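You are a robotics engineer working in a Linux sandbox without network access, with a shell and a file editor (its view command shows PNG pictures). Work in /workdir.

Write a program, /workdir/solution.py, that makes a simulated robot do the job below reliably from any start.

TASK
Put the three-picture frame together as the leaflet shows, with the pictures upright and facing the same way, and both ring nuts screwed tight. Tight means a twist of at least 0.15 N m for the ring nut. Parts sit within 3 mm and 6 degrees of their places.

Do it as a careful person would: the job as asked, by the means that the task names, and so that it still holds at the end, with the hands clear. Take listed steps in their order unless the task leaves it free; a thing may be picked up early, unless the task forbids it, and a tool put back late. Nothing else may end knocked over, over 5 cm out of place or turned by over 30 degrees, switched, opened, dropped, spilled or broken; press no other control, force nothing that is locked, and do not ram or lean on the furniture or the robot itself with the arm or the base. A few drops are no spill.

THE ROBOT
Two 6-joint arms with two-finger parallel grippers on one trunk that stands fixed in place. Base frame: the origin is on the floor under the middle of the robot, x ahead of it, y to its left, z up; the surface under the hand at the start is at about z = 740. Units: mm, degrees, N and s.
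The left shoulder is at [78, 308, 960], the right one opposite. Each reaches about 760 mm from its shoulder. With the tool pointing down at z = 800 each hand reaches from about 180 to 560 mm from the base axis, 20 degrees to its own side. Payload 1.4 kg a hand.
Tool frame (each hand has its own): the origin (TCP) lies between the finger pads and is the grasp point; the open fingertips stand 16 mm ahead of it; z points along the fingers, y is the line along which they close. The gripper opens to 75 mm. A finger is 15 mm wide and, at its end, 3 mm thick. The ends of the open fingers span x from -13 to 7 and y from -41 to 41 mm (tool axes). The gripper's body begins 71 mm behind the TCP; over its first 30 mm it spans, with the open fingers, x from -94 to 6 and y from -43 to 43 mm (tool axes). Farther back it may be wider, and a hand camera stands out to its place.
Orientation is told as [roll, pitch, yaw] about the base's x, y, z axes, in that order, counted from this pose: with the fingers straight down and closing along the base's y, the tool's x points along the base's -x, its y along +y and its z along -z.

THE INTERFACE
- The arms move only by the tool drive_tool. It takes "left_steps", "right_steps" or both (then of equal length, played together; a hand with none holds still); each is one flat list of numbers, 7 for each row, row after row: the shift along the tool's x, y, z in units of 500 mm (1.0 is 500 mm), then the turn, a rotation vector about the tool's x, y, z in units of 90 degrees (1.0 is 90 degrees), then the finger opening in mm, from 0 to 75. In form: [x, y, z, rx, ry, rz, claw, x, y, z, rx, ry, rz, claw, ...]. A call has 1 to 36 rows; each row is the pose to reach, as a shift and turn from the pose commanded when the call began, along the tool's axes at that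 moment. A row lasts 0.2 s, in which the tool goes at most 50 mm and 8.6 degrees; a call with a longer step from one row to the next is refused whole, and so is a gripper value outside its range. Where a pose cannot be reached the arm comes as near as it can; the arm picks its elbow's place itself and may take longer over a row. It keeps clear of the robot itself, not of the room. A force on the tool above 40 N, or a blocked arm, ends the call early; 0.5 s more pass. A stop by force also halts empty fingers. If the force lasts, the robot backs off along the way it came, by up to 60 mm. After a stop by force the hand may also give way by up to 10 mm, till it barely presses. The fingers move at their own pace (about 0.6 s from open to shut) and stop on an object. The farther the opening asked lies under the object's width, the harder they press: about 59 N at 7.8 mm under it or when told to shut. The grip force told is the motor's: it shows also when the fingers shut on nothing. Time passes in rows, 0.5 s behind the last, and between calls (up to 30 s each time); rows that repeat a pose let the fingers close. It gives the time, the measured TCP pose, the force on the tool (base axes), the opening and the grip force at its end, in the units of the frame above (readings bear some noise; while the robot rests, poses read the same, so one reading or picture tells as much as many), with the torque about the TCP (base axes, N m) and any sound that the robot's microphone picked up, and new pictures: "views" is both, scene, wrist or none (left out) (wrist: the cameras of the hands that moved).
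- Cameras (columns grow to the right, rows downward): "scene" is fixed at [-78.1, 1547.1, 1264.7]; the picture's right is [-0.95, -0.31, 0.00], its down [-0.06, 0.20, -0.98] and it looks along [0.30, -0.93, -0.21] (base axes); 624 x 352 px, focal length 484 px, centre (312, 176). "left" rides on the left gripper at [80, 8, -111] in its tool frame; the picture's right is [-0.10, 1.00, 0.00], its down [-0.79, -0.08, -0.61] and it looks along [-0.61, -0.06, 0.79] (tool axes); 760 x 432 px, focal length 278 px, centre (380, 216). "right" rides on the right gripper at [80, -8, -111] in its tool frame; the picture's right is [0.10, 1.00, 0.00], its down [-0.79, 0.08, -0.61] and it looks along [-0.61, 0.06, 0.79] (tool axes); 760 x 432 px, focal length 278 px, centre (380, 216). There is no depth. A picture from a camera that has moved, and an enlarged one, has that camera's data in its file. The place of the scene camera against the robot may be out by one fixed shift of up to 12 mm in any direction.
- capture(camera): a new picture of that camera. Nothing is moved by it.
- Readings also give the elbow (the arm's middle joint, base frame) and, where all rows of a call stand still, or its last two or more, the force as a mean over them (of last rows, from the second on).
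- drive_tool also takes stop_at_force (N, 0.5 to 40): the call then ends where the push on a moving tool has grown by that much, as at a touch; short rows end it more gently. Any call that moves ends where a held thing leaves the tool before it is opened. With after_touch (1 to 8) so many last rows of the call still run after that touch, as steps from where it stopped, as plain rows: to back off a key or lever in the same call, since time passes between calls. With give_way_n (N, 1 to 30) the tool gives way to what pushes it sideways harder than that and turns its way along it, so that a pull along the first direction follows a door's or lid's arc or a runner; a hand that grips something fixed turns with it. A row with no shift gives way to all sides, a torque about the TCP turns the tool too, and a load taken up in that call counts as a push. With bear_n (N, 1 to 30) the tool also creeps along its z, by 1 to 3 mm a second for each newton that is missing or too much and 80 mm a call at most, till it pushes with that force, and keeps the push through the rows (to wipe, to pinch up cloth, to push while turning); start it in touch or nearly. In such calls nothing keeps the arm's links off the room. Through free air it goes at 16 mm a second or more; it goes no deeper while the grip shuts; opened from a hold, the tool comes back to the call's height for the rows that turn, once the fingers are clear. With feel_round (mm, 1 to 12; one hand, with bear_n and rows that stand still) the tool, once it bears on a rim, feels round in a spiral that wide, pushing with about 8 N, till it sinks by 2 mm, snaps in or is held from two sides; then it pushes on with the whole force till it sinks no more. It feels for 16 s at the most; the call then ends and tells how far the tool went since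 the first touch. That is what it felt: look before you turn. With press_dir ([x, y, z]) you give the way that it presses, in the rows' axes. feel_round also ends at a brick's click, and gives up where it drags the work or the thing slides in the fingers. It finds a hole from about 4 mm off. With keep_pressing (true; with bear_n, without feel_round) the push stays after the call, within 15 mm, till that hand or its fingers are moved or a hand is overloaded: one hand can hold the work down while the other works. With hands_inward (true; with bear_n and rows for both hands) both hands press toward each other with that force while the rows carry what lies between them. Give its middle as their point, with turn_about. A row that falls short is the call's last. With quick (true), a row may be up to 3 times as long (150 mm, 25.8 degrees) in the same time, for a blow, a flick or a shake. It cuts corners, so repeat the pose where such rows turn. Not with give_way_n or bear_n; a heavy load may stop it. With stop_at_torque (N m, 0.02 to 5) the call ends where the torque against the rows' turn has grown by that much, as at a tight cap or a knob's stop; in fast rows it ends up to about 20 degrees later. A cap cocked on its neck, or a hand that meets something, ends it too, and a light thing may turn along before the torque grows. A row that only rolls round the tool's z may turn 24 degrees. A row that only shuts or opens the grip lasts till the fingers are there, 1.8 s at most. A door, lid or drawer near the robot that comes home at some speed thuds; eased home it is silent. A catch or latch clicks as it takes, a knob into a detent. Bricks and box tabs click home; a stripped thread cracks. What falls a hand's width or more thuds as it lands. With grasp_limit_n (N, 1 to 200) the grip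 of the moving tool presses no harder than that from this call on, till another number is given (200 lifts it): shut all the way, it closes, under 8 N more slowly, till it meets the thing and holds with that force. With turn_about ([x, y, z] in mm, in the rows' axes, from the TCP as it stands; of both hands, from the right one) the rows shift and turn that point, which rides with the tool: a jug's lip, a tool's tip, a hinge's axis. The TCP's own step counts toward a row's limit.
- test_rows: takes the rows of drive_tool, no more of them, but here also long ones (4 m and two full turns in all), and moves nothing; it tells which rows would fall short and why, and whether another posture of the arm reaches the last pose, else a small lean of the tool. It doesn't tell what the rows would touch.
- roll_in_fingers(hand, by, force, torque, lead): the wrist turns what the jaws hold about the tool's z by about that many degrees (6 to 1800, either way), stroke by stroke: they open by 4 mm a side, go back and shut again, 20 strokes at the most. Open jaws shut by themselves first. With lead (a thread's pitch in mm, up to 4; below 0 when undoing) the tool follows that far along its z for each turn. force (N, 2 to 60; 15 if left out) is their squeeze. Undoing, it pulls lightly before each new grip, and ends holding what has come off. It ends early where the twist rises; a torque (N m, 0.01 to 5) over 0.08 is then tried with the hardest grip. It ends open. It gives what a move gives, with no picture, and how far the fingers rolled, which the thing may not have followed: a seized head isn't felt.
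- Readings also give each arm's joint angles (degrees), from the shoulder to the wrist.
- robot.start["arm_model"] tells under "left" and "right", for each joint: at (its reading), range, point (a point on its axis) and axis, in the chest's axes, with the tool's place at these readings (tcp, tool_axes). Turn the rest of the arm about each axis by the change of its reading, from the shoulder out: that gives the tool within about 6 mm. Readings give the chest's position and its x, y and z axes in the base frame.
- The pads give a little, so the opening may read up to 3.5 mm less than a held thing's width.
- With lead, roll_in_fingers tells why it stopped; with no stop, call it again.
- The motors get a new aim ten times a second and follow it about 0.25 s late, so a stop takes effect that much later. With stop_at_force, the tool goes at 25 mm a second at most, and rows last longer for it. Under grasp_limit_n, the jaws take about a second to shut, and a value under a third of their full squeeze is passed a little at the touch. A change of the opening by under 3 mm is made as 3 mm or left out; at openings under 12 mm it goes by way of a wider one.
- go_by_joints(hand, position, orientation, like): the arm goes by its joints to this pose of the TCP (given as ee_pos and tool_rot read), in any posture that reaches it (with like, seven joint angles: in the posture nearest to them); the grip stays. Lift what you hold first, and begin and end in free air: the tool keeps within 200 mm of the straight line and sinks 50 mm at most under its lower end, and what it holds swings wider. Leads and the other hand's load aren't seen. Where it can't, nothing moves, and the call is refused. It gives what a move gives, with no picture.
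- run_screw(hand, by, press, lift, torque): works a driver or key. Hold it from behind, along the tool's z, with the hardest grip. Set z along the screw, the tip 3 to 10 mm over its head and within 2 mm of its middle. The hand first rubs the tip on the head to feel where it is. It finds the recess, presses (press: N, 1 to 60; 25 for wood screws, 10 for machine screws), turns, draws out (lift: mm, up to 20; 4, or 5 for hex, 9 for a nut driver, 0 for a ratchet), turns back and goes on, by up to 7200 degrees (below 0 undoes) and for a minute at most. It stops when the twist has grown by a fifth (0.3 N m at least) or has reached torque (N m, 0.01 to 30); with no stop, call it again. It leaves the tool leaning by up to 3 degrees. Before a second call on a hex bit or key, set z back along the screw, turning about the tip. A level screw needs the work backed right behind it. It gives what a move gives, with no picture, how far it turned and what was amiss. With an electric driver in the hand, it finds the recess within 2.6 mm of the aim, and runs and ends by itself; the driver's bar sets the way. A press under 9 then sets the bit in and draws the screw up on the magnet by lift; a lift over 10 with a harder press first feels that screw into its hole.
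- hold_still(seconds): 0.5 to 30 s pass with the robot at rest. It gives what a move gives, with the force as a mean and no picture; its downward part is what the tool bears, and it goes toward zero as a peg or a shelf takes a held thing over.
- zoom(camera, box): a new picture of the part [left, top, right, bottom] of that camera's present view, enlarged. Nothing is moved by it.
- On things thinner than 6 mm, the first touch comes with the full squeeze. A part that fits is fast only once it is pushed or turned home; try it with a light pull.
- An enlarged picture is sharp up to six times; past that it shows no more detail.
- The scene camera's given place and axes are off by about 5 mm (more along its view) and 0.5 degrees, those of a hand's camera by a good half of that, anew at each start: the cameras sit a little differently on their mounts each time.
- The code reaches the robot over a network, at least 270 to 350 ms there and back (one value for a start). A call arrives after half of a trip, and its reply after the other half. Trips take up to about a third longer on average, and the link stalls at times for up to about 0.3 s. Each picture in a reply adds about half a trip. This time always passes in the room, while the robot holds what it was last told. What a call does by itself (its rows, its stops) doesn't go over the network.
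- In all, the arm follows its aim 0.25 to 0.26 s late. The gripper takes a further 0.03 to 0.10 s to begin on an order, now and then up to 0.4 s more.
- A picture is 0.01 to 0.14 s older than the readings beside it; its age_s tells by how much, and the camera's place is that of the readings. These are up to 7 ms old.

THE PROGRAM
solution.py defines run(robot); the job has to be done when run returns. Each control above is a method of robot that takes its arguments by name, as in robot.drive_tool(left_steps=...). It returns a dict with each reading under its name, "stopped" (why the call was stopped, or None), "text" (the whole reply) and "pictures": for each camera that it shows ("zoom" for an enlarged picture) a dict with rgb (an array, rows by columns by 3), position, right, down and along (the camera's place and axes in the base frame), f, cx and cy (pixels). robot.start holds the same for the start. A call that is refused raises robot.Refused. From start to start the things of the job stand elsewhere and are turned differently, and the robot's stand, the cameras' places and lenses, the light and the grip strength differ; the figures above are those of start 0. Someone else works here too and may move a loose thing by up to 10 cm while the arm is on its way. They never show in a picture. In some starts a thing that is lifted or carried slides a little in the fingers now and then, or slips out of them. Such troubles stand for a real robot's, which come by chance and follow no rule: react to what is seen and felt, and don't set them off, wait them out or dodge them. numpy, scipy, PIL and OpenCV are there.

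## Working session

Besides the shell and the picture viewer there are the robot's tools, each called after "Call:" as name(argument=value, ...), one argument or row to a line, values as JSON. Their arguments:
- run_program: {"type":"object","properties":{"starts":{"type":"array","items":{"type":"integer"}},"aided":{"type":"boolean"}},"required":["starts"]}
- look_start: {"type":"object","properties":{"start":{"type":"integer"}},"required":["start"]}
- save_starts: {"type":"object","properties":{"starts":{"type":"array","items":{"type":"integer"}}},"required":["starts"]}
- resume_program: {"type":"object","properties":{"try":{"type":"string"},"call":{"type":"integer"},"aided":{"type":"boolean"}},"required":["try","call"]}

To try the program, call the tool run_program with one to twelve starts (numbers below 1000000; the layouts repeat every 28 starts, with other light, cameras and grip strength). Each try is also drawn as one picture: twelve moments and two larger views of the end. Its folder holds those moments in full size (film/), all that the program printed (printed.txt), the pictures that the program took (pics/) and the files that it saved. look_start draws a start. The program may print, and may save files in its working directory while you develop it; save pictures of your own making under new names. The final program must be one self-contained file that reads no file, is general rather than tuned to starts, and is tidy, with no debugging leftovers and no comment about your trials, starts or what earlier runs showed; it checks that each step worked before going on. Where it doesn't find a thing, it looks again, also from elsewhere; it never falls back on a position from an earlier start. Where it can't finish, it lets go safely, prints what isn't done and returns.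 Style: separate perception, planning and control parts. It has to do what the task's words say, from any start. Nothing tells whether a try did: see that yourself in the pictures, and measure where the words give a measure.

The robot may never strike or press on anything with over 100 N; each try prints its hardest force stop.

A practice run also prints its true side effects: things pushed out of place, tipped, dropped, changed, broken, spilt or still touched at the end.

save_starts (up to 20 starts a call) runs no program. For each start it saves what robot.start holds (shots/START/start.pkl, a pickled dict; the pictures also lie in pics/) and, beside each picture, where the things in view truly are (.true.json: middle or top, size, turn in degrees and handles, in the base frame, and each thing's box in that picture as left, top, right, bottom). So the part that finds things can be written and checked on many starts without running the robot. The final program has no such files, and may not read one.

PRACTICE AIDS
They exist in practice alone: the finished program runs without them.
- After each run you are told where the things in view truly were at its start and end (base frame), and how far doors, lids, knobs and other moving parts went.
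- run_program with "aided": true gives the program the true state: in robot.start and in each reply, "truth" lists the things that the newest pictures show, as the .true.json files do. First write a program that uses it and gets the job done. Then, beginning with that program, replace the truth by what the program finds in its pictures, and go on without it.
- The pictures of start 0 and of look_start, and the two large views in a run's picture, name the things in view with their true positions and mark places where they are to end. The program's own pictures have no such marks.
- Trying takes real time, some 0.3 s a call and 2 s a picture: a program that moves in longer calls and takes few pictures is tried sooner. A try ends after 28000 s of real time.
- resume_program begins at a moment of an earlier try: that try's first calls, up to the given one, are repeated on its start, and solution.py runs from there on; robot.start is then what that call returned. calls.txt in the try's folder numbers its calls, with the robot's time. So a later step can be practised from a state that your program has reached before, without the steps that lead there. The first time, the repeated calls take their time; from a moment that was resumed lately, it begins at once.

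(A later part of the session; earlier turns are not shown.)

```bash
cd /workdir && sed -n 1870,2300p solution.py
```

```text
                *[(f"post {k + 1}", partial(self.set_post, SOCKETS[socket])) for k, socket in enumerate((1, 0, 2, 3))],
                *[(f"picture {k + 1}", self.set_card) for k in range(3)],
                ("the head rail", self.set_head),
                ("putting on the right ring nut", partial(self.set_nut, -ROD)),
                ("running down the right ring nut", partial(self.screw, -ROD, False)),
                ("putting on the left ring nut", partial(self.set_nut, ROD)),
                ("tightening the left ring nut", partial(self.screw, ROD, True)),
                ("tightening the right ring nut", partial(self.screw, -ROD, True))]

    def attempt(self, step):
        """Does a step, and starts it again after trouble; tells whether it was done."""
        self.goal = None
        for count in range(7):
            try:
                if not (count and self.recover(keep=count % 2)):
                    step()
                return True
            except (Trouble, ValueError) as trouble:
                print(f"Trouble: {trouble}.")
        return False

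    def recover(self, keep):
        """Brings the hands clear and the map up to date. With `keep`, what is still in the fingers stays there.
        Tells whether the part has turned out to be in its place."""
        thing = self.held()
        if thing and (thing.carrier.opening < SHUT or self.goal and self.off_goal(thing)[0] < 4):
            self.world.remove(thing)
            thing = None
        for hand in sorted(self.hands, key=lambda hand: len(self.planner.load(hand))):
            if not thing or thing.carrier is not hand:
                self.arms[hand].set_jaws(np.clip(hand.opening + 15, 40, WIDEST) if self.arms[hand].jaws < 20 else self.arms[hand].jaws, grasp_limit_n=200)
            self.arms[hand].centre /= 2
            self.world.jolted(hand)
            self.draw_clear(hand)
        if thing:
            self.park(self.other(thing.carrier))
        if thing and (keep or self.caught(thing)):
            self.check_hold(thing)
            return False
        if thing:
            self.put_away(thing)
        for hand in self.hands:
            self.park(hand)
            self.world.distrust(hand)
        if self.goal and self.goal.kind in self.missing() and self.settled():
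            return True
        if self.foot:
            self.survey()
        return False

    def put_away(self, thing):
        """Puts a held thing down on a free spot, or else where it was taken."""
        rest = LYING if thing.kind is NUT and tilt_of(self.home) > 45 else np.eye(4)
        spots = self.spots(thing, rest) if thing.kind in (POST, NUT) else []
        self.put_down(thing, self.planner.easiest(thing, self.move.grip, [self.home, *spots], 0), self.move.grip.opening)

    def leave(self):
        """Lets go of everything and takes the hands out of the way."""
        for _ in range(2):
            try:
                thing = self.held()
                for hand in self.hands:
                    if self.arms[hand].jaws < 20 and not (thing and thing.carrier is hand):
                        self.arms[hand].set_jaws(60)
                    self.draw_clear(hand)
                if thing and self.caught(thing):
                    self.let_go(thing, self.move.grip.opening)
                elif thing:
                    self.put_away(thing)
                for hand in self.hands:
                    self.park(hand)
                return
            except Trouble as trouble:
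                print(f"Trouble: {trouble}.")

    def part(self, kind):
        """The loose things of a kind; only the one in the fingers if there is one."""
        things = self.loose(kind)
        if not things:
            raise Trouble(f"no {kind.name} is to be seen")
        return [thing for thing in things if thing.carrier] or things

    def at(self, kind, y):
        """The part of a kind that sits in the frame at this y; None if there is none."""
        return next((thing for thing in self.every(kind) if thing.carrier is self.foot and abs(thing.place[1, 3] - y) < 15), None)

    def take_stock(self):
        for hand in self.hands:
            self.park(hand)
            self.calibrate(hand)
        self.survey()
        if not self.every(FOOT):
            raise Trouble("the foot rail is not to be seen")
        foot = self.every(FOOT)[0]
        for hand in self.hands:
            for slant in (0.7, 0.1):
                side = SENSE[hand.side]
                self.go(hand, self.planner.viewpoint(hand, foot.pose[:3, 3] - (0, 60 * side, 0), 260, (0.5, slant * side, -1)))
                self.eyes[hand].fit(self.eyes[hand].shoot(), foot)
            self.park(hand)
        self.foot, self.holder = foot, self.every(HOLDER)[0]
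        self.world.hand_over(self.holder, None)
        self.world.put(foot, np.eye(4), HOLDER_PLAY, self.holder)

    def spots(self, thing, rest=np.eye(4)):
        """Free places, near the holder and in the trays, where a thing may be put down to take it anew."""
        places = [self.foot.pose @ shift(x, y, TABLE - RAIL_TOP) for x, y in ((-105, -70), (-105, 0), (-105, 70), (110, 0))]
        places += [tray.pose @ shift(x, y, 5) for tray in self.every(TRAY) if tray.pose[1, 3] > 0 for x, y in ((20, 5), (110, 5))]
        along, step = (range(-140, 141, 35), 180) if thing.kind is HEAD else ((0,), 45)
        free = self.planner.clearance(stack(places), lattice(0, along, 36, 32), [thing]) > 0
        spots = [place @ turn(2, yaw) @ rest for place in stack(places)[free] for yaw in range(0, 360, step)]
        return [spot for spot in spots if self.planner.clearance(spot[None], thing.kind.balls, [thing])[0] > 1]

    def bumped(self, hand):
        """After a touch on the frame, which has some play in its holder."""
        self.world.jolted(hand)
        self.world.put(self.foot, np.eye(4), HOLDER_PLAY, self.holder)

    def watch(self, thing, place, frames, others, sights=()):
        """Sets up two views of the place on the frame where a held thing is to go in: the holding hand's and one
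        across it, or else the free hand's along two sights. Returns a function that looks from them."""
        hand, watcher = thing.carrier, self.other(thing.carrier)
        self.goal = Goal(hand, thing.kind, place, others)
        frames = [apply(self.foot.pose, corners_of(box)) for box in frames]
        point, lookouts = np.mean(frames, (0, 1)), [] if sights else [Lookout(hand, None)]
        across = unit(np.cross(point - hand.camera[:3, 3], EZ))
        for wanted in sights or [np.array([across, -across]) - 0.4 * EZ]:
            for room in (18, 45):
                with suppress(Trouble):
                    joints = self.planner.viewpoint(watcher, frames, 270 if sights else 230, wanted, room)
                    self.go(watcher, joints)
                    lookouts.append(Lookout(watcher, joints))
                    break
            shot = self.eyes[watcher].shoot()
            for body in others:
                self.eyes[watcher].fit(shot, body)
        shot = self.eyes[hand].shoot()
        for body in others:
            self.eyes[hand].fit(shot, body)
        return partial(self.check_hold, thing, *others, lookouts=lookouts, frames=frames)

    def off_goal(self, thing):
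        """How many mm and degrees a part is from the place that it is being put in."""
        miss = offset(self.foot.pose @ self.goal.place, thing.pose)
        return np.linalg.norm(miss[:3]), np.abs(miss[3:]).max()

    def settled(self, *sights):
        """Looks for the part at the place that it was to go in, from one side after another; it is left on the map if
        it is there. A sight of None is the view from where the hand is."""
        hand, kind, place, others = self.goal
        doubt = spread(0.2, 0.2, 1, 2, 2, 10) if kind is NUT else spread(0.8, 0.8, 2.5, 0.7, 0.7, 3)
        thing, found = self.world.add(kind, place, doubt, self.foot), False
        try:
            for wanted in (*sights, (1, 0.5, -0.7), (1, -0.5, -0.7), (1, 0, -0.3)):
                if wanted:
                    self.park(self.other(hand))
                    self.go(hand, self.planner.viewpoint(hand, apply(self.foot.pose @ place, kind.middle), 240, wanted, 35))
                    self.eyes[hand].fit(self.eyes[hand].shoot(), self.foot)
                self.world.put(thing, place, doubt, self.foot)
                found = self.look(hand, thing, *others) and all(np.less(self.off_goal(thing), (3, 90 if kind is NUT else 4)))
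                if found:
                    break
        finally:
            if not found:
                self.world.remove(thing)
            elif kind in SEATED:
                self.world.put(thing, place, SEATED[kind], self.foot)
        return found

    def release(self, thing, opening):
        """Lets go of a part, and checks that it has settled in its place."""
        self.let_go(thing, opening)
        self.world.remove(thing)
        if not self.settled(None):
            raise Trouble(f"the {thing.kind.name} has not settled in its place")

    def set_post(self, y):
        """Tips a post so that a corner dips into the socket, slides that into the socket's corner, and rights it."""
        foot, outer = self.foot, abs(y) > 100
        grips = post_grips(outer)
        hovering = stack([np.eye(4), shift(z=20) @ turn(1, -6), shift(z=20) @ turn(1, 6)])
        seats = [foot.pose @ shift(0, y, -SOCKET_DEPTH) @ hovering @ turn(2, yaw) for yaw in (0, 180)]
        loose = self.part(POST)
        costs = [self.planner.next_move(post, grips, seats, (), self.shunned).cost for post in loose]
        post = loose[np.argmin(np.minimum(costs, 2) + [np.linalg.norm(post.pose[:3, 3] - seats[0][0, :3, 3]) / 1000 for post in loose])]
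        if tilt_of(post.pose) > 45:
            rest = LYING_POSTS[round(abs(post.pose[2, 1]))]
            move = self.fetch(post, lying_post_grips(), self.spots(post), self.spots(post, rest))
            self.put_down(post, move.place, move.grip.opening)
        move = self.fetch(post, grips, seats, self.spots(post))
        hand, facing = move.hand, turn(2, 0 if (inv(foot.pose) @ move.place)[0, 0] > 0 else 180)
        seat = shift(0, y, -SOCKET_DEPTH) @ facing
        side = -np.sign(y) if outer else SENSE[hand.side]
        corner = np.array([10, 9 * side, 0])

        def tipped(dx, dy, height, tilt=6):
            return shift(dx, y + side * dy, height) @ pose(corner) @ turn(1, tilt) @ turn(0, -side * tilt) @ pose(-corner) @ facing

        def press(*stroke):
            self.lower(post, foot, [tipped(*step) for step in stroke], apply(facing, corner))

        def corner_at():
            return (apply(inv(foot.pose) @ post.pose @ facing, corner) - corner - (0, y, 0)) * (1, side, 1)

        self.carry(post, foot.pose @ shift(z=28) @ tipped(-3, -3, 0))
        look = self.watch(post, seat, [((-12, y - 25, -10), (12, y + 25, 75))], [foot])
        for _ in range(5):
            self.peck(post, foot, tipped(-3, -3, 0), apply(facing, [corner]), look, (1.3, 1.3), 4)
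            push = np.full(2, 2.0)
            for _ in range(3):
                press((*push, corner_at()[2] - 2.5))
                if corner_at()[2] < -3.5 or corner_at()[:2].max() > 3.5 or corner_at()[:2].min() > -0.3:
                    break
                push += 3 * (corner_at()[:2] < -0.3)
            if corner_at()[:2].max() < 3.5:
                press((*push, -8, 3))
                press((*push / 2, -12, 0), (0, 0, -13, 0))
            self.bumped(hand)
            look()
            if offset(foot.pose @ seat, post.pose)[2] < 3.5:
                break
            self.arms[hand].glide(shift(z=22) @ hand.pose, pace=8, learn=0)
        else:
            raise Trouble("the post does not go into its socket")
        self.release(post, 29 if outer and move.grip.width < 19 else move.grip.opening)

    def sway(self, post):
        """Posts stand loosely in their sockets; one that is touched may lean."""
        upright = next(shift(0, y, -SOCKET_DEPTH) for y in SOCKETS if self.at(POST, y) is post)
        self.world.put(post, upright @ turn(2, 0 if post.place[0, 0] > 0 else 180), spread(0.25, 0.25, 0.1, 2.5, 2.5, 1.0), self.foot)

    def set_card(self):
        """Leads the nearest picture into the grooves where the leaflet has it, and lets it slide home."""
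        card = min(self.part(CARD), key=lambda card: card.pose[0, 3])
        wanting = [name for name, y in PICTURE_PLACES.items() if not self.at(CARD, y)]
        y = PICTURE_PLACES[min(wanting, key=lambda name: abs(wrap(card.hue - ART_HUES[name])))]
        foot, top, posts = self.foot, POST_HEIGHT - SOCKET_DEPTH, [self.at(POST, s) for s in SOCKETS if abs(s - y) < 45]
        move = self.fetch(card, card_grips(), [foot.pose @ shift(0, y, np.array([top - 22, top + 12]))])
        corners = np.array([(0, -35, 0), (0, 35, 0)], float)

        def in_grooves(depth):
            for post in posts:
                self.sway(post)
            look()
            gaps = []
            for post in posts:
                edge = apply(inv(post.pose) @ card.pose, [(0, 35 * np.sign(post.place[1, 3] - y), z) for z in (0, 70)])
                gaps.append(edge[0] + (edge[1] - edge[0]) * (POST_HEIGHT - edge[0, 2]) / (edge[1, 2] - edge[0, 2]))
                gaps[-1][2] = edge[0, 2] - POST_HEIGHT
            return np.all(np.abs(gaps)[:, :2] < (2.5, 8.2)) and np.max(np.array(gaps)[:, 2]) < -depth

        self.carry(card, foot.pose @ shift(0, y, top + 24))
        look = self.watch(card, shift(y=y), [((-10, y - 50, top - 30), (10, y + 50, top + 70))], [foot, *posts])
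        for tries in range(8):
            look()
            a, b = (apply(inv(foot.pose) @ post.pose, (0, 0, POST_HEIGHT)) for post in posts)
            mouth = shift(*(a + b)[:2] / 2, top) @ turn(2, np.degrees(np.arctan2(a[0] - b[0], b[1] - a[1])))
            self.peck(card, foot, mouth, corners, look, (0.5, 0.4), 4.5, tries)
            if in_grooves(1.0):
                self.lower(card, foot, [shift(0, y, top - 19)])
                if in_grooves(8.0):
                    break
            self.lower(card, foot, [shift(0, y, top + 20)], pace=8)
        else:
            raise Trouble("the picture does not go into the grooves")
        for post in posts:
            self.sway(post)
        self.release(card, move.grip.opening)

    def set_head(self):
        foot, head = self.foot, self.part(HEAD)[0]
        move = self.fetch(head, head_grips(), [foot.pose @ shift(z=np.array([70, 120])) @ turn(2, yaw) for yaw in (0, 180)], self.spots(head))
        hand, facing = move.hand, turn(2, 0 if (inv(foot.pose) @ move.place)[0, 0] > 0 else 180)
        side, holes = -SENSE[hand.side], np.array([(0, -ROD, 0), (0, ROD, 0)])

        def heights():
            self.bumped(hand)
            look()
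            return apply(inv(foot.pose) @ head.pose, holes)[:, 2]

        self.carry(head, foot.pose @ shift(z=ROD_TOP + 25) @ facing)
        self.check_hold(head)
        look = self.watch(head, shift(z=HEAD_SEAT) @ facing, [((-17, y - 25, 0), (17, y + 25, 125)) for y in (-125, 125)],
                          [foot], [(1, 0.7 * side, -0.5), (-0.35, side, -0.6)])
        self.world.loosen(head, spread(0, 12, 0, 0, 0, 0))
        look()
        for tries in range(8):
            self.peck(head, foot, shift(z=ROD_TOP) @ facing, holes, look, (0.9, 0.7), 9, tries)
            top = heights().max()
            if top < ROD_TOP - 1.7:
                break
            self.lower(head, foot, [shift(z=ROD_TOP + 20) @ facing], pace=8)
        else:
            raise Trouble("the head rail does not go onto the rods")
        for level, stroke in ((89, (92, 82)), (HEAD_SEAT + 1.7, (82, 65))):
            for dx, dy in ((0, 0), (-2, 0), (2, 0), (0, 3), (0, -3), (-2, 3), (-2, -3), (2, 3), (2, -3)):
                if top > level:
                    self.lower(head, foot, [shift(dx, dy, z) @ facing for z in stroke])
                    top = heights().max()
            if top > level:
                raise Trouble("the head rail does not go down onto the posts")
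        self.release(head, move.grip.opening)

    def set_nut(self, y):
        """Slips a nut over the tip of a rod, as far as the thread, where it stays by itself."""
        foot, top = self.foot, shift(0, y, ROD_TOP)
        goals = [foot.pose @ top @ shift(z=np.array([-5, 12])) @ turn(2, yaw) for yaw in range(0, 360, 20)]
        nut = min(self.part(NUT), key=lambda nut: nut.pose[0, 3])
        if nut.carrier is None:
            nut = self.inspect(nut)
        lying = tilt_of(nut.pose) > 45
        grips, spots = (lying_nut_grips(), self.spots(nut, LYING)) if lying else (standing_nut_grips(), self.spots(nut))
        if lying and nut.carrier is None and self.planner.next_move(nut, grips, goals, spots, self.shunned).cost > 2.2:
            self.drag(nut, grips)
            nut = self.inspect(nut)
        move = self.fetch(nut, grips, goals, spots)
        hand, mouth = move.hand, top @ turn(2, yaw_of(inv(foot.pose) @ move.place))

        def sunk():
            self.bumped(hand)
            look()
            miss = (inv(foot.pose @ top) @ nut.pose)[:3, 3]
            return np.hypot(*miss[:2]), -miss[2]

        self.carry(nut, foot.pose @ shift(z=25) @ mouth)
        perch = shift(z=THREAD_START - ROD_TOP) @ mouth
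        look = self.watch(nut, perch, [((-12, y - 18, 55), (12, y + 18, 140))], [foot, *self.every(HEAD)])
        for tries in range(8):
            rate = self.peck(nut, foot, mouth, np.zeros((1, 3)), look, (0.6, 0.6), 5, tries)
            aside, depth = sunk()
            # If the thread has caught the nut after all, a short lift shows it; a long one would take the frame along.
            for push, enough in ((3.5, 3.8), (6, 3.8), (9, 3.0), (-6, 3.0), (12, 3.0)):
                if 0.4 < depth < enough and aside < 1 + 0.6 * depth:
                    self.arms[hand].dip(push * rate)
                    aside, depth = sunk()
            if aside < 3.5 and depth > 3.0:
                break
            self.lower(nut, foot, [shift(z=16) @ mouth])
        else:
            raise Trouble("the ring nut does not go onto the rod")
        self.release(nut, move.grip.opening)

    def best_swing(self, nut):
        """The hand, the grip and the yaws, clockwise, of the longest easy stroke about a nut's axis."""
        axis, yaws, options = pose(nut.pose[:3, 3]), np.arange(270.0, -271, -5), []
        for hand, lean in itertools.product(self.hands, (10, 15, 20, 25, 30, 35)):
            tools = shift(z=np.array([3.0, -8]))[:, None] @ axis @ turn(2, yaws) @ turning_grip(0, lean).tool
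            easy = yaws[strain(hand.joints_for(tools)).max(0) < 0.4]
            for run in np.split(easy, np.flatnonzero(np.diff(easy) < -5) + 1):
                options.append((min(len(run) * 5, 185) - 2.5 * lean, hand, turning_grip(0, lean), run[max(0, len(run) - 37) // 2:][:37]))
        return max(options, key=lambda option: option[0])[1:]

    def screw(self, y, tighten):
        """Runs a nut down stroke by stroke, till it is just over the head rail or, with `tighten`, till it is tight."""
        foot, nut = self.foot, self.at(NUT, y)
        hand, grip, yaws = self.best_swing(nut)
        arm, eye = self.arms[hand], self.eyes[hand]

        def tools(yaws):
            return foot.pose @ shift(0, y, nut.place[2, 3]) @ turn(2, yaws) @ grip.tool

        def swing(yaws, learn=0.0):
            return arm.follow(hand.joints_for(tools(yaws)), learn)[hand.side + "_moment"][2]

        def look(turned=0.0):
            shot = eye.shoot(apply(foot.pose, lattice((-12, 12), (y - 20, y + 20), (70, 130))))
            for body in (foot, *self.every(HEAD)):
                eye.fit(shot, body)
            place, supports = shift(0, y, nut.place[2, 3] + turned * THREAD_PITCH / 360) @ turn(2, yaw_of(nut.place) + turned), {}
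            for slip, give in itertools.product((0, 45, -45, 90), (0.4, 2.0)):
                if max(supports.values(), default=0) < 0.7:
                    self.world.put(nut, place @ turn(2, slip), spread(0.25, 0.25, give, 0.7, 0.7, 18), foot)
                    fit = eye.trial(shot, nut)
                    supports[slip, give] = fit.support * fit.found
            slip, give = max(supports, key=supports.get)
            self.world.put(nut, place @ turn(2, slip), spread(0.25, 0.25, give, 0.7, 0.7, 18), foot)
            if not eye.fit(shot, nut).found:
                raise Trouble("the ring nut is not seen on its rod")
            return wrap(yaw_of(inv(place) @ nut.place), 180)

        def stroke(free):
            """Turns the nut through the first `free` yaws, and to tighten it on by small steps.
            Returns the number of yaws gone through and the highest twist read."""
            done, twist = 1, 0.0
            arm.set_jaws(0, grasp_limit_n=200 if tighten and free < len(yaws) else TURNING_FORCE)
            while done < (len(yaws) if tighten else free) and twist < TIGHT_READING and hand.opening > 12:
                try:
                    twist = max(twist, swing(yaws[done:max(free, done + 2)]))
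                    done = min(max(free, done + 2), len(yaws))
                except Trouble:
                    done = max(np.abs(hand.joints_for(tools(yaws), loosely=True) - hand.joints).max(1).argmin(), done) + 1
            arm.set_jaws(grip.opening)
            self.bumped(hand)
            return done, twist

        self.park(self.other(hand))
        arm.set_jaws(grip.opening, 1)
        middle = len(yaws) // 2
        self.go(hand, hand.joints_for(tools(yaws[middle]) @ shift(z=-45)))
        for back in (15, 0):
            look()
            arm.glide(tools(yaws[middle]) @ shift(z=-back), learn=0.7)
        swing(yaws[middle::-1], 0.4)
        look()
        done = 1
        for _ in range(45):
            free = np.count_nonzero(yaws >= yaws[0] - (nut.place[2, 3] - HEAD_TOP - 0.8) / THREAD_PITCH * 360)
            if free < 8 and not tighten:
                break
            if done > 1:
                swing(yaws[done - 1::-1], 0.4)
            done, twist = stroke(free)
            slip = look(yaws[done - 1] - yaws[0])
            if nut.place[2, 3] < HEAD_TOP + 1.5 and (twist >= TIGHT_READING or twist >= 0.75 * TIGHT_READING and abs(slip) > 25):
                break
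        else:
            raise Trouble("the ring nut does not run down its rod")
        swing(np.linspace(yaws[done - 1], yaws[middle], abs(done - 1 - middle) + 1))
        arm.glide(tools(yaws[middle]) @ shift(z=-45), pace=10, learn=0)
        arm.set_jaws(grip.opening, 1, grasp_limit_n=200)


def run(robot):
    job = Assembly(robot)
    steps = job.steps()
    while steps and job.attempt(steps[0][1]):
        steps.pop(0)
    job.leave()
    print("Not done: " + "; ".join(name for name, _ in steps) + "." if steps else "The frame is put together.")
```

```bash
cd /workdir && cat src/dev_base.py src/dev_full.py src/dev_truth.py && cat nt && ./mk.sh src/dev_truth.py src/dev_full.py
```

```text
import pickle, traceback, time
np.set_printoptions(precision=2, suppress=True, linewidth=200)
VIEWS = []; NOTES = []
def note(*a):
    NOTES.append(' '.join(str(x) for x in a))
_fit = Eye.fit
def fit_logged(self, shot, body, shape=None, *a, **k):
    seen, _, doubt = self.world.expect(body, self.hand); bl = self.world.blockers(self.hand, body); t0 = time.process_time()
    f = _fit(self, shot, body, shape, *a, **k)
    name = 'fingers' if isinstance(body, Hand) else body.kind.name
    if not hasattr(shot, 'jpg'): shot.jpg = cv2.imencode('.jpg', shot.rgb[..., ::-1], [1, 97, cv2.IMWRITE_JPEG_SAMPLING_FACTOR, cv2.IMWRITE_JPEG_SAMPLING_FACTOR_444])[1]
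    VIEWS.append(dict(jpg=shot.jpg, f=shot.f, cx=shot.centre[0] + .5, cy=shot.centre[1] + .5, name=name, side=self.hand.side, expected=seen, doubt=doubt, blockers=bl,
                      seen=f.seen, support=f.support, found=f.found, opening=self.hand.opening, camera=self.hand.camera, reading=self.hand.reading.copy(), call=CALLS[0]))
    note('  v%d' % (len(VIEWS) - 1), self.hand.side[0], name, 'z%.1f' % (shot.f / 278), 'sup %.2f' % f.support, f.pieces, '' if f.found else 'LOST', offset(seen, f.seen), 'sd', np.sqrt(np.diag(doubt)).round(1), '%.1fs' % (time.process_time() - t0))
    return f
Eye.fit = fit_logged
CALLS = [0]; TRUTH = {}
_call = Link.call
def call_logged(self, control, **k):
    CALLS[0] += 1
    r = _call(self, control, **k)
    if r.get('truth'): TRUTH['last'] = r['truth']
    if r.get('stopped'): note('STOP', CALLS[0], r['stopped'][:110])
    for key in r:
        if not key.startswith(('left_', 'right_', 'chest', 'time', 'text', 'head pan', 'truth', 'pictures', 'stopped')) and 'allow' not in key and key != 'taken' and control != 'zoom': note('KEY', CALLS[0], key, str(r[key])[:150])
    return r
Link.call = call_logged
def dump():
    pickle.dump(VIEWS, open('views.pkl', 'wb')); open('notes.txt', 'w').write('\n'.join(NOTES) + '\n')
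def truths(robot):
    T = {}
    for t in robot.start['truth']: T.setdefault(t['name'], []).append(t)
    return T
def true_pose(t, kind, sign=1):
    return pose(t['centre']) @ turn(2, t['yaw'] + 90) @ turn(1, sign * t['tilt']) @ pose(-kind.middle)

_run = run
def step_done(job, name):
    note('DONE c%d' % CALLS[0], 't%d' % LOG[-1]['t'], name); checkpoint(job, 'c%d' % CALLS[0]); NOTES.pop(); dump_notes()
def on_trouble(job): pass
def dump_notes(): open('notes.txt', 'w').write('\n'.join(NOTES) + '\n')
def run(robot):
    try: _run(robot)
    except Exception: traceback.print_exc(); note('CRASH', traceback.format_exc()[-300:])
    finally: dump()
LOG = []
_send = Arm.send
def send_logged(self, poses, jaws=None, **options):
    r = _send(self, poses, jaws, **options); s = self.side
    LOG.append(dict(call=CALLS[0], side=s, cmd=self.commanded.copy(), q=self.hand.reading.copy(), F=r[s + '_force'], M=r[s + '_moment'], w=r[s + '_grip_width'], g=r[s + '_gripper_force'], t=r['time']))
    return r
Arm.send = send_logged
_dump = dump
def dump():
    _dump(); pickle.dump(LOG, open('log.pkl', 'wb'))
np.set_printoptions(formatter={'float_kind': lambda x: '%.2f' % x})
def note(*a): NOTES.append(' '.join('%.2f' % x if isinstance(x, float) else str(x) for x in a))
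def truth_survey(w):
    seen = {}
    for h in w.hands: w.park(h); w.calibrate(h)
    for h in w.hands:
        for x, y in ((450, 260), (520, 60)):
            w.go(h, w.planner.viewpoint(h, np.array([x, -SENSE[h.side] * y, 750.]), 400, room=150)); w.eyes[h].shoot()
            for t in TRUTH['last']: seen[t['name'], tuple(t['centre'])] = t
        w.park(h)
    W = w.world; w.posts, w.nuts, w.cards, w.trays = [], [], {}, []
    for (n, c), t in seen.items():
        if n == 'foot rail': w.foot = W.add(FOOT, shift(c[0], c[1], RAIL_TOP), spread(2, 2, .3, .1, .1, .5))
        flat = spread(2, 2, .3, .3, .3, 3)
        if n == 'grooved post': w.posts.append(W.add(POST, true_pose(t, POST), flat)); W.add(COLLAR, np.eye(4), 1e-4 * np.eye(6), w.posts[-1])
        if n.endswith('picture'): w.cards[n.split()[1]] = o = W.add(CARD, true_pose(t, CARD), flat); W.add(STAND, np.eye(4), 1e-4 * np.eye(6), o)
        if n == 'head rail': w.head = W.add(HEAD, true_pose(t, HEAD) @ turn(2, 0), flat)
        if n == 'ring nut': w.nuts.append(W.add(NUT, true_pose(t, NUT, -1) @ turn(2, 180), spread([2] * 3, [4] * 3)))
        if n.endswith('tray'): w.trays.append(W.add(TRAY, shift(c[0], c[1], TABLE) @ turn(2, t['yaw'] + 90), np.eye(6)))
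        if n == 'frame post tray':
            for y in (-40, 50): W.add(PEG, shift(70, y, 5), np.eye(6), w.trays[-1])
        if n == 'picture frame leaflet': W.add(Kind('leaflet', None, [((-70, -215, 0), (70, 215, 270))]), shift(c[0], c[1], TABLE) @ turn(2, t['yaw'] + 90), np.eye(6))
def truth_of(name, near):
    c = [t for t in TRUTH.get('last', []) if t['name'] == name]
    t = min(c, key=lambda t: np.linalg.norm(np.array(t['centre']) - near)) if c else None
    return t and (t['centre'], t['yaw'], t['tilt'])
import copy
class _P(pickle.Pickler):
    def persistent_id(self, o):
        if isinstance(o, Kind): return ('kind', o.name, o.bounds)
        if o is ROBOT[0]: return ('robot',)
        if isinstance(o, type) and globals().get(o.__name__) is o: return ('class', o.__name__)
class _U(pickle.Unpickler):
    def persistent_load(self, p):
        if p[0] == 'robot': return ROBOT[0]
        if p[0] == 'class': return globals()[p[1]]
        return next((k for k in globals().values() if isinstance(k, Kind) and k.name == p[1]), None) or Kind(p[1], None, p[2])
ROBOT = [None]
def checkpoint(w, name):
    ROBOT[0] = w.link.robot; note('CHECKPOINT', name, 'call', CALLS[0])
    with open(name + '.pkl', 'wb') as f: _P(f).dump((w, CALLS[0]))
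def restore(robot, blob):
    import io, base64, zlib
    ROBOT[0] = robot; w, CALLS[0] = _U(io.BytesIO(zlib.decompress(base64.b64decode(blob)))).load(); return w
SCORE = [0]
NAMES = {'foot rail': 'foot rail', 'leaflet': 'leaflet', 'tray': 'tray', 'head rail': 'head rail', 'post': 'grooved post', 'picture': ' picture', 'ring nut': 'ring nut'}
def note_discovery(hand, kind, shot, ground, fit, fits, seen, blockers):
    shot.jpg = cv2.imencode('.jpg', shot.rgb[..., ::-1], [1, 97, cv2.IMWRITE_JPEG_SAMPLING_FACTOR, cv2.IMWRITE_JPEG_SAMPLING_FACTOR_444])[1]
    VIEWS.append(dict(jpg=shot.jpg, f=shot.f, cx=shot.centre[0] + .5, cy=shot.centre[1] + .5, name=kind.name, side=hand.side, expected=inv(hand.camera) @ ground @ CLUES[kind].rests[0], doubt=np.eye(6), blockers=blockers,
                      seen=fit.seen, support=fit.support, found=True, opening=hand.opening, camera=hand.camera, reading=hand.reading.copy(), call=CALLS[0], ground=ground))
    tr = [t for t in TRUTH.get('last', []) if t['name'].endswith(NAMES[kind.name])]
    t = min(tr, key=lambda t: np.hypot(*(ground[:2, 3] - t['centre'][:2]))) if tr else None
    note('D v%d' % (len(VIEWS) - 1), hand.side[0], kind.name, 'score %.2f' % SCORE[0], '' if fit.found else 'LOST', 'sup', np.sort([f.support for f in fits])[::-1][:3], fit.pieces, 'at %d,%d' % tuple(ground[:2, 3]),
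         'tilt %.0f' % tilt_of(seen), 'dz %.0f' % (seen[2, 3] - ground[2, 3]), 'true %.0f' % np.hypot(*(ground[:2, 3] - t['centre'][:2])) if t else '')
ALL = {}
_call2 = Link.call
def call_truth(self, control, **k):
    r = _call2(self, control, **k)
    for t in r.get('truth') or []: ALL[t['name'], tuple(t['centre'])] = t
    return r
Link.call = call_truth
def report(w):
    for th in w.world.things:
        if th.kind.name in NAMES:
            c = apply(th.pose, th.kind.middle); tr = [t for t in ALL.values() if t['name'].endswith(NAMES[th.kind.name])]
            t = min(tr, key=lambda t: np.hypot(*(c[:2] - t['centre'][:2]))) if tr else None
            if t: note('R', th.kind.name, c - t['centre'], 'yaw %.0f' % wrap(yaw_of(th.pose) - t['yaw'] - 90, 180), 'tilt %.0f/%d' % (tilt_of(th.pose), t['tilt']), t['name'][:14] if th.kind is CARD else '', '%.0f' % th.hue if th.kind is CARD else '')
            else: note('R', th.kind.name, c, yaw_of(th.pose))
    note('R missing', [k.name for k in w.missing()])
#!/bin/bash
for d in "$@"; do echo "== $d"; grep -v '^  v.*\] sd' runs/$d/notes.txt | cut -c1-${W:-130}; done
```

Call:
run_program(
  starts=[84,86,89,92,93,94,97,100,101,102],
  aided=true,
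)

```text
start 84: the program ran to its end; ended at 1675 s after 805 calls; force stops 0; side effects: none; picture: runs/047_start84/film.png
truly, at the start (base frame, mm): grooved post middle [358.0, 239.0, 788.0], turned -96.0 degrees; grooved post middle [349.0, 149.0, 788.0], turned -96.0 degrees; grooved post middle [427.0, 232.0, 788.0], turned -96.0 degrees; grooved post middle [418.0, 142.0, 788.0], turned -96.0 degrees; small flower picture middle [439.0, -479.0, 780.0], turned -92.0 degrees; small elephant picture middle [339.0, -477.0, 780.0], turned -92.0 degrees; small fish picture middle [539.0, -482.0, 780.0], turned -92.0 degrees; head rail middle [442.0, -381.0, 753.0], turned -2.0 degrees; ring nut middle [597.0, 177.0, 751.0], turned -161.0 degrees; ring nut middle [535.0, 88.0, 751.0], turned -138.0 degrees; foot rail middle [465.0, -130.0, 815.0], turned -90.0 degrees; frame holder middle [465.0, -130.0, 753.0], turned -90.0 degrees; small picture tray middle [440.0, -443.0, 749.0], turned -92.0 degrees; frame post tray middle [452.0, 179.0, 748.0], turned -96.0 degrees
truly, at the end (base frame, mm): grooved post middle [465.0, -8.0, 810.0], turned 90.0 degrees; grooved post middle [465.0, -170.0, 810.0], turned -90.0 degrees; grooved post middle [465.0, -89.0, 810.0], turned -90.0 degrees; grooved post middle [465.0, -251.0, 810.0], turned -90.0 degrees; small flower picture middle [465.0, -49.0, 812.0], turned -90.0 degrees; small elephant picture middle [465.0, -130.0, 812.0], turned -90.0 degrees; small fish picture middle [464.0, -210.0, 812.0], turned -90.0 degrees; head rail middle [465.0, -130.0, 856.0], turned 90.0 degrees; ring nut middle [465.0, 12.0, 882.0], turned -59.0 degrees; ring nut middle [464.0, -270.0, 882.0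], turned 42.0 degrees; small picture tray middle [440.0, -443.0, 749.0], turned -92.0 degrees; frame post tray middle [452.0, 178.0, 748.0], turned -96.0 degrees; foot rail middle [465.0, -129.0, 815.0], turned -90.0 degrees; frame holder middle [465.0, -130.0, 753.0], turned -90.0 degrees
The frame is put together.

start 86: the program ran to its end; ended at 1955 s after 1015 calls; force stops 0; side effects: none; picture: runs/047_start86/film.png
truly, at the start (base frame, mm): grooved post middle [302.0, 237.0, 788.0], turned -92.0 degrees; grooved post middle [298.0, 147.0, 788.0], turned -92.0 degrees; grooved post middle [372.0, 234.0, 788.0], turned -92.0 degrees; grooved post middle [368.0, 144.0, 788.0], turned -92.0 degrees; small flower picture middle [405.0, -495.0, 780.0], turned -84.0 degrees; small elephant picture middle [306.0, -505.0, 780.0], turned -84.0 degrees; small fish picture middle [505.0, -485.0, 780.0], turned -84.0 degrees; head rail middle [396.0, -397.0, 753.0], turned 6.0 degrees; ring nut middle [493.0, 162.0, 751.0], turned -165.0 degrees; ring nut middle [527.0, 235.0, 751.0], turned 62.0 degrees; foot rail middle [415.0, -130.0, 815.0], turned -90.0 degrees; frame holder middle [415.0, -130.0, 753.0], turned -90.0 degrees; frame post tray middle [400.0, 183.0, 748.0], turned -92.0 degrees; small picture tray middle [402.0, -459.0, 749.0], turned -84.0 degrees
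truly, at the end (base frame, mm): grooved post middle [416.0, -8.0, 810.0], turned -90.0 degrees; grooved post middle [415.0, -170.0, 810.0], turned -90.0 degrees; grooved post middle [415.0, -89.0, 810.0], turned 90.0 degrees; grooved post middle [416.0, -251.0, 810.0], turned 90.0 degrees; small flower picture middle [369.0, -496.0, 755.0], turned -84.0 degrees; small elephant picture middle [415.0, -130.0, 812.0], turned -90.0 degrees; small fish picture middle [415.0, -210.0, 812.0], turned -89.0 degrees; head rail middle [396.0, -397.0, 753.0], turned 6.0 degrees; ring nut middle [492.0, 162.0, 751.0], turned -165.0 degrees; ring nut middle [527.0, 235.0, 751.0], turned 62.0 degrees; small picture tray middle [402.0, -459.0, 749.0], turned -84.0 degrees; frame post tray middle [400.0, 183.0, 748.0], turned -92.0 degrees; foot rail middle [416.0, -130.0, 815.0], turned -90.0 degrees; frame holder middle [415.0, -130.0, 753.0], turned -90.0 degrees
Trouble: the picture does not go into the grooves.
Trouble: the picture does not go into the grooves.
Trouble: no picture is to be seen.
Trouble: no picture is to be seen.
Trouble: no picture is to be seen.
Trouble: no picture is to be seen.
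Trouble: no picture is to be seen.
Trouble: no picture is to be seen.
Trouble: no picture is to be seen.
Not done: picture 3; the head rail; putting on the right ring nut; running down the right ring nut; putting on the left ring nut; tightening the left ring nut; tightening the right ring nut.

start 89: the program ran to its end; ended at 1815 s after 894 calls; force stops 0; side effects: none; picture: runs/047_start89/film.png
truly, at the start (base frame, mm): grooved post middle [346.0, 339.0, 788.0], turned -96.0 degrees; grooved post middle [336.0, 250.0, 788.0], turned -96.0 degrees; grooved post middle [415.0, 332.0, 788.0], turned -96.0 degrees; grooved post middle [405.0, 242.0, 788.0], turned -96.0 degrees; small flower picture middle [446.0, -385.0, 780.0], turned -92.0 degrees; small elephant picture middle [346.0, -382.0, 780.0], turned -92.0 degrees; small fish picture middle [546.0, -388.0, 780.0], turned -92.0 degrees; head rail middle [449.0, -287.0, 753.0], turned -2.0 degrees; ring nut middle [540.0, 260.0, 751.0], turned -100.0 degrees; ring nut middle [590.0, 292.0, 754.0], turned 64.0 degrees; small picture tray middle [448.0, -349.0, 749.0], turned -92.0 degrees; frame post tray middle [439.0, 279.0, 748.0], turned -96.0 degrees
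truly, at the end (base frame, mm): grooved post middle [466.0, 92.0, 810.0], turned 90.0 degrees; grooved post middle [465.0, -70.0, 810.0], turned 90.0 degrees; grooved post middle [466.0, 10.0, 810.0], turned -90.0 degrees; grooved post middle [465.0, -151.0, 810.0], turned 90.0 degrees; small flower picture middle [466.0, 51.0, 812.0], turned -90.0 degrees; small elephant picture middle [465.0, -30.0, 812.0], turned -90.0 degrees; small fish picture middle [465.0, -111.0, 812.0], turned -90.0 degrees; head rail middle [465.0, -30.0, 856.0], turned 90.0 degrees; ring nut middle [465.0, -171.0, 882.0], turned -30.0 degrees; ring nut middle [466.0, 111.0, 882.0], turned 145.0 degrees; small picture tray middle [448.0, -349.0, 749.0], turned -92.0 degrees; frame post tray middle [439.0, 279.0, 748.0], turned -96.0 degrees
Trouble: the right arm was stopped: stopped in row 7 (right hand): the held thing left the tool; the commanded pose is now the measured one.
The frame is put together.

start 92: the program ran to its end; ended at 1706 s after 874 calls; force stops 0; side effects: none; picture: runs/047_start92/film.png
truly, at the start (base frame, mm): grooved post middle [324.0, 297.0, 788.0], turned -92.0 degrees; grooved post middle [320.0, 207.0, 788.0], turned -92.0 degrees; grooved post middle [394.0, 294.0, 788.0], turned -92.0 degrees; grooved post middle [390.0, 204.0, 788.0], turned -92.0 degrees; small flower picture middle [420.0, -431.0, 780.0], turned -92.0 degrees; small elephant picture middle [320.0, -427.0, 780.0], turned -92.0 degrees; small fish picture middle [520.0, -435.0, 780.0], turned -92.0 degrees; head rail middle [424.0, -333.0, 753.0], turned -2.0 degrees; ring nut middle [518.0, 157.0, 751.0], turned -115.0 degrees; ring nut middle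 [651.0, 279.0, 746.0], turned 24.0 degrees; foot rail middle [465.0, -80.0, 815.0], turned -90.0 degrees; frame holder middle [465.0, -80.0, 753.0], turned -90.0 degrees; frame post tray middle [422.0, 243.0, 748.0], turned -92.0 degrees; small picture tray middle [422.0, -395.0, 749.0], turned -92.0 degrees
truly, at the end (base frame, mm): grooved post middle [465.0, 41.0, 810.0], turned 90.0 degrees; grooved post middle [465.0, -121.0, 810.0], turned 90.0 degrees; grooved post middle [465.0, -39.0, 810.0], turned 90.0 degrees; grooved post middle [465.0, -201.0, 810.0], turned -90.0 degrees; small flower picture middle [465.0, 1.0, 812.0], turned -90.0 degrees; small elephant picture middle [464.0, -80.0, 812.0], turned -90.0 degrees; small fish picture middle [465.0, -161.0, 812.0], turned -90.0 degrees; head rail middle [465.0, -80.0, 856.0], turned 90.0 degrees; ring nut middle [465.0, -221.0, 882.0], turned -53.0 degrees; ring nut middle [465.0, 61.0, 882.0], turned 15.0 degrees; small picture tray middle [422.0, -395.0, 749.0], turned -92.0 degrees; frame post tray middle [422.0, 243.0, 748.0], turned -92.0 degrees
The frame is put together.

start 93: the program ran to its end; ended at 1767 s after 1276 calls; force stops 0; side effects: none; picture: runs/047_start93/film.png
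truly, at the start (base frame, mm): grooved post middle [322.0, 388.0, 788.0], turned -93.0 degrees; grooved post middle [317.0, 298.0, 788.0], turned -93.0 degrees; grooved post middle [392.0, 384.0, 788.0], turned -93.0 degrees; grooved post middle [387.0, 294.0, 788.0], turned -93.0 degrees; small flower picture middle [387.0, -388.0, 780.0], turned -86.0 degrees; small elephant picture middle [288.0, -396.0, 780.0], turned -86.0 degrees; small fish picture middle [487.0, -380.0, 780.0], turned -86.0 degrees; head rail middle [380.0, -290.0, 753.0], turned 4.0 degrees; ring nut middle [551.0, 328.0, 751.0], turned 168.0 degrees; ring nut middle [576.0, 135.0, 746.0], turned 167.0 degrees; foot rail middle [415.0, -30.0, 815.0], turned -90.0 degrees; frame holder middle [415.0, -30.0, 753.0], turned -90.0 degrees; frame post tray middle [419.0, 332.0, 748.0], turned -93.0 degrees; small picture tray middle [385.0, -352.0, 749.0], turned -86.0 degrees
truly, at the end (base frame, mm): grooved post middle [415.0, -152.0, 810.0], turned 90.0 degrees; grooved post middle [415.0, 92.0, 810.0], turned 90.0 degrees; grooved post middle [416.0, -71.0, 810.0], turned 90.0 degrees; grooved post middle [416.0, 11.0, 810.0], turned -90.0 degrees; small flower picture middle [415.0, 51.0, 812.0], turned -90.0 degrees; small elephant picture middle [416.0, -30.0, 812.0], turned -90.0 degrees; small fish picture middle [415.0, -112.0, 812.0], turned -90.0 degrees; head rail middle [375.0, -288.0, 753.0], turned 5.0 degrees; ring nut middle [551.0, 328.0, 751.0], turned 168.0 degrees; ring nut middle [576.0, 135.0, 746.0], turned 167.0 degrees; small picture tray middle [385.0, -352.0, 749.0], turned -86.0 degrees; frame post tray middle [419.0, 332.0, 748.0], turned -93.0 degrees
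Trouble: the head rail does not go onto the rods.
Trouble: the head rail does not go onto the rods.
Trouble: the head rail does not go down onto the posts.
Trouble: the head rail does not go down onto the posts.
Trouble: the head rail does not go down onto the posts.
Trouble: the head rail does not go down onto the posts.
Trouble: the head rail does not go down onto the posts.
Not done: the head rail; putting on the right ring nut; running down the right ring nut; putting on the left ring nut; tightening the left ring nut; tightening the right ring nut.

start 94: the program ran to its end; ended at 1662 s after 889 calls; force stops 0; side effects: none; picture: runs/047_start94/film.png
truly, at the start (base frame, mm): grooved post middle [351.0, 401.0, 788.0], turned -89.0 degrees; grooved post middle [353.0, 311.0, 788.0], turned -89.0 degrees; grooved post middle [421.0, 402.0, 788.0], turned -89.0 degrees; grooved post middle [422.0, 312.0, 788.0], turned -89.0 degrees; small flower picture middle [438.0, -348.0, 780.0], turned -87.0 degrees; small elephant picture middle [338.0, -352.0, 780.0], turned -87.0 degrees; small fish picture middle [538.0, -344.0, 780.0], turned -87.0 degrees; head rail middle [434.0, -250.0, 753.0], turned 3.0 degrees; ring nut middle [562.0, 218.0, 746.0], turned -179.0 degrees; ring nut middle [539.0, 367.0, 751.0], turned -123.0 degrees; foot rail middle [465.0, 20.0, 815.0], turned -90.0 degrees; frame holder middle [465.0, 20.0, 753.0], turned -90.0 degrees; frame post tray middle [452.0, 353.0, 748.0], turned -89.0 degrees; small picture tray middle [437.0, -312.0, 749.0], turned -87.0 degrees
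truly, at the end (base frame, mm): grooved post middle [464.0, -102.0, 810.0], turned 90.0 degrees; grooved post middle [465.0, 142.0, 810.0], turned 90.0 degrees; grooved post middle [465.0, -21.0, 810.0], turned -90.0 degrees; grooved post middle [465.0, 61.0, 810.0], turned -90.0 degrees; small flower picture middle [465.0, 101.0, 812.0], turned -90.0 degrees; small elephant picture middle [465.0, 20.0, 812.0], turned -90.0 degrees; small fish picture middle [465.0, -61.0, 812.0], turned -90.0 degrees; head rail middle [465.0, 20.0, 856.0], turned 90.0 degrees; ring nut middle [466.0, 161.0, 882.0], turned 54.0 degrees; ring nut middle [465.0, -121.0, 882.0], turned 121.0 degrees; small picture tray middle [437.0, -312.0, 749.0], turned -87.0 degrees; frame post tray middle [452.0, 353.0, 748.0], turned -89.0 degrees
The frame is put together.

start 97: the program ran to its end; ended at 1677 s after 871 calls; force stops 0; side effects: none; picture: runs/047_start97/film.png
truly, at the start (base frame, mm): grooved post middle [349.0, 263.0, 788.0], turned -88.0 degrees; grooved post middle [352.0, 173.0, 788.0], turned -88.0 degrees; grooved post middle [419.0, 265.0, 788.0], turned -88.0 degrees; grooved post middle [422.0, 175.0, 788.0], turned -88.0 degrees; small flower picture middle [429.0, -426.0, 780.0], turned -90.0 degrees; small elephant picture middle [329.0, -426.0, 780.0], turned -90.0 degrees; small fish picture middle [529.0, -426.0, 780.0], turned -90.0 degrees; head rail middle [429.0, -328.0, 753.0], turned 0.0 degrees; ring nut middle [527.0, 153.0, 751.0], turned -43.0 degrees; ring nut middle [537.0, 216.0, 751.0], turned 41.0 degrees; foot rail middle [465.0, -80.0, 815.0], turned -90.0 degrees; frame holder middle [465.0, -80.0,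 753.0], turned -90.0 degrees; frame post tray middle [451.0, 216.0, 748.0], turned -88.0 degrees; small picture tray middle [429.0, -390.0, 749.0], turned -90.0 degrees
truly, at the end (base frame, mm): grooved post middle [465.0, 42.0, 810.0], turned -90.0 degrees; grooved post middle [465.0, -120.0, 810.0], turned 90.0 degrees; grooved post middle [465.0, -39.0, 810.0], turned -90.0 degrees; grooved post middle [465.0, -201.0, 810.0], turned 90.0 degrees; small flower picture middle [465.0, 2.0, 812.0], turned -90.0 degrees; small elephant picture middle [465.0, -79.0, 812.0], turned -90.0 degrees; small fish picture middle [465.0, -160.0, 812.0], turned -90.0 degrees; head rail middle [465.0, -79.0, 856.0], turned 90.0 degrees; ring nut middle [466.0, 62.0, 882.0], turned 41.0 degrees; ring nut middle [465.0, -220.0, 882.0], turned -18.0 degrees; small picture tray middle [429.0, -390.0, 749.0], turned -90.0 degrees; frame post tray middle [451.0, 216.0, 748.0], turned -88.0 degrees
The frame is put together.

start 100: the program ran to its end; ended at 1977 s after 980 calls; force stops 0; side effects: none; picture: runs/047_start100/film.png
truly, at the start (base frame, mm): grooved post middle [343.0, 262.0, 788.0], turned -99.0 degrees; grooved post middle [330.0, 173.0, 788.0], turned -99.0 degrees; grooved post middle [412.0, 252.0, 788.0], turned -99.0 degrees; grooved post middle [399.0, 163.0, 788.0], turned -99.0 degrees; small flower picture middle [445.0, -507.0, 780.0], turned -85.0 degrees; small elephant picture middle [346.0, -516.0, 780.0], turned -85.0 degrees; small fish picture middle [545.0, -498.0, 780.0], turned -85.0 degrees; head rail middle [437.0, -410.0, 753.0], turned 5.0 degrees; ring nut middle [636.0, 195.0, 746.0], turned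 2.0 degrees; ring nut middle [519.0, 127.0, 751.0], turned -53.0 degrees; foot rail middle [465.0, -130.0, 815.0], turned -90.0 degrees; frame holder middle [465.0, -130.0, 753.0], turned -90.0 degrees; frame post tray middle [434.0, 198.0, 748.0], turned -99.0 degrees; small picture tray middle [442.0, -471.0, 749.0], turned -85.0 degrees
truly, at the end (base frame, mm): grooved post middle [465.0, -8.0, 810.0], turned -90.0 degrees; grooved post middle [465.0, -170.0, 810.0], turned -90.0 degrees; grooved post middle [465.0, -89.0, 810.0], turned -90.0 degrees; grooved post middle [465.0, -251.0, 810.0], turned -90.0 degrees; small flower picture middle [465.0, -49.0, 812.0], turned -90.0 degrees; small elephant picture middle [465.0, -130.0, 812.0], turned -90.0 degrees; small fish picture middle [464.0, -210.0, 812.0], turned -90.0 degrees; head rail middle [465.0, -130.0, 856.0], turned 90.0 degrees; ring nut middle [466.0, 12.0, 882.0], turned 19.0 degrees; ring nut middle [464.0, -270.0, 882.0], turned 54.0 degrees; small picture tray middle [442.0, -471.0, 749.0], turned -85.0 degrees; frame post tray middle [434.0, 198.0, 748.0], turned -99.0 degrees; foot rail middle [465.0, -129.0, 815.0], turned -90.0 degrees; frame holder middle [465.0, -130.0, 753.0], turned -90.0 degrees
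Trouble: the ring nut is not in the fingers.
Trouble: the ring nut is not in the fingers.
Trouble: the ring nut is not in the fingers.
The frame is put together.

start 101: the program ran to its end; ended at 1932 s after 1029 calls; force stops 0; side effects: none; picture: runs/047_start101/film.png
truly, at the start (base frame, mm): grooved post middle [382.0, 387.0, 788.0], turned -88.0 degrees; grooved post middle [385.0, 297.0, 788.0], turned -88.0 degrees; grooved post middle [452.0, 389.0, 788.0], turned -88.0 degrees; grooved post middle [455.0, 299.0, 788.0], turned -88.0 degrees; small flower picture middle [453.0, -395.0, 780.0], turned -87.0 degrees; small elephant picture middle [353.0, -400.0, 780.0], turned -87.0 degrees; small fish picture middle [553.0, -390.0, 780.0], turned -87.0 degrees; head rail middle [448.0, -297.0, 753.0], turned 3.0 degrees; ring nut middle [586.0, 319.0, 751.0], turned -14.0 degrees; ring nut middle [572.0, 265.0, 751.0], turned 77.0 degrees; foot rail middle [465.0, -30.0, 815.0], turned -90.0 degrees; frame holder middle [465.0, -30.0, 753.0], turned -90.0 degrees; frame post tray middle [484.0, 340.0, 748.0], turned -88.0 degrees; small picture tray middle [451.0, -359.0, 749.0], turned -87.0 degrees
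truly, at the end (base frame, mm): grooved post middle [465.0, 91.0, 810.0], turned 90.0 degrees; grooved post middle [465.0, 10.0, 810.0], turned -90.0 degrees; grooved post middle [465.0, -70.0, 810.0], turned -90.0 degrees; grooved post middle [465.0, -152.0, 810.0], turned 90.0 degrees; small flower picture middle [465.0, 51.0, 812.0], turned -90.0 degrees; small elephant picture middle [465.0, -30.0, 812.0], turned -90.0 degrees; small fish picture middle [465.0, -111.0, 812.0], turned -90.0 degrees; head rail middle [465.0, -30.0, 856.0], turned 90.0 degrees; ring nut middle [466.0, 111.0, 882.0], turned 24.0 degrees; ring nut middle [465.0, -171.0, 882.0], turned -35.0 degrees; small picture tray middle [451.0, -359.0, 749.0], turned -87.0 degrees; frame post tray middle [484.0, 340.0, 748.0], turned -88.0 degrees
Trouble: the post does not go into its socket.
Trouble: the fingers do not get around the head rail.
The frame is put together.

start 102: the program ran to its end; ended at 1670 s after 844 calls; force stops 0; side effects: none; picture: runs/047_start102/film.png
truly, at the start (base frame, mm): grooved post middle [329.0, 282.0, 788.0], turned -94.0 degrees; grooved post middle [323.0, 193.0, 788.0], turned -94.0 degrees; grooved post middle [399.0, 277.0, 788.0], turned -94.0 degrees; grooved post middle [393.0, 188.0, 788.0], turned -94.0 degrees; small flower picture middle [442.0, -442.0, 780.0], turned -87.0 degrees; small elephant picture middle [342.0, -447.0, 780.0], turned -87.0 degrees; small fish picture middle [542.0, -437.0, 780.0], turned -87.0 degrees; head rail middle [437.0, -344.0, 753.0], turned 3.0 degrees; ring nut middle [531.0, 191.0, 751.0], turned -121.0 degrees; ring nut middle [560.0, 275.0, 751.0], turned 39.0 degrees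; foot rail middle [465.0, -80.0, 815.0], turned -90.0 degrees; frame holder middle [465.0, -80.0, 753.0], turned -90.0 degrees; small picture tray middle [440.0, -406.0, 749.0], turned -87.0 degrees; frame post tray middle [426.0, 225.0, 748.0], turned -94.0 degrees
truly, at the end (base frame, mm): grooved post middle [466.0, 42.0, 810.0], turned -90.0 degrees; grooved post middle [465.0, -120.0, 810.0], turned 90.0 degrees; grooved post middle [465.0, -39.0, 810.0], turned 90.0 degrees; grooved post middle [465.0, -201.0, 810.0], turned 90.0 degrees; small flower picture middle [465.0, 1.0, 812.0], turned -90.0 degrees; small elephant picture middle [465.0, -80.0, 812.0], turned -90.0 degrees; small fish picture middle [465.0, -161.0, 812.0], turned -90.0 degrees; head rail middle [465.0, -80.0, 856.0], turned 90.0 degrees; ring nut middle [465.0, -221.0, 882.0], turned -38.0 degrees; ring nut middle [466.0, 61.0, 882.0], turned -55.0 degrees; small picture tray middle [440.0, -406.0, 749.0], turned -87.0 degrees; frame post tray middle [426.0, 225.0, 748.0], turned -94.0 degrees
The frame is put together.
```

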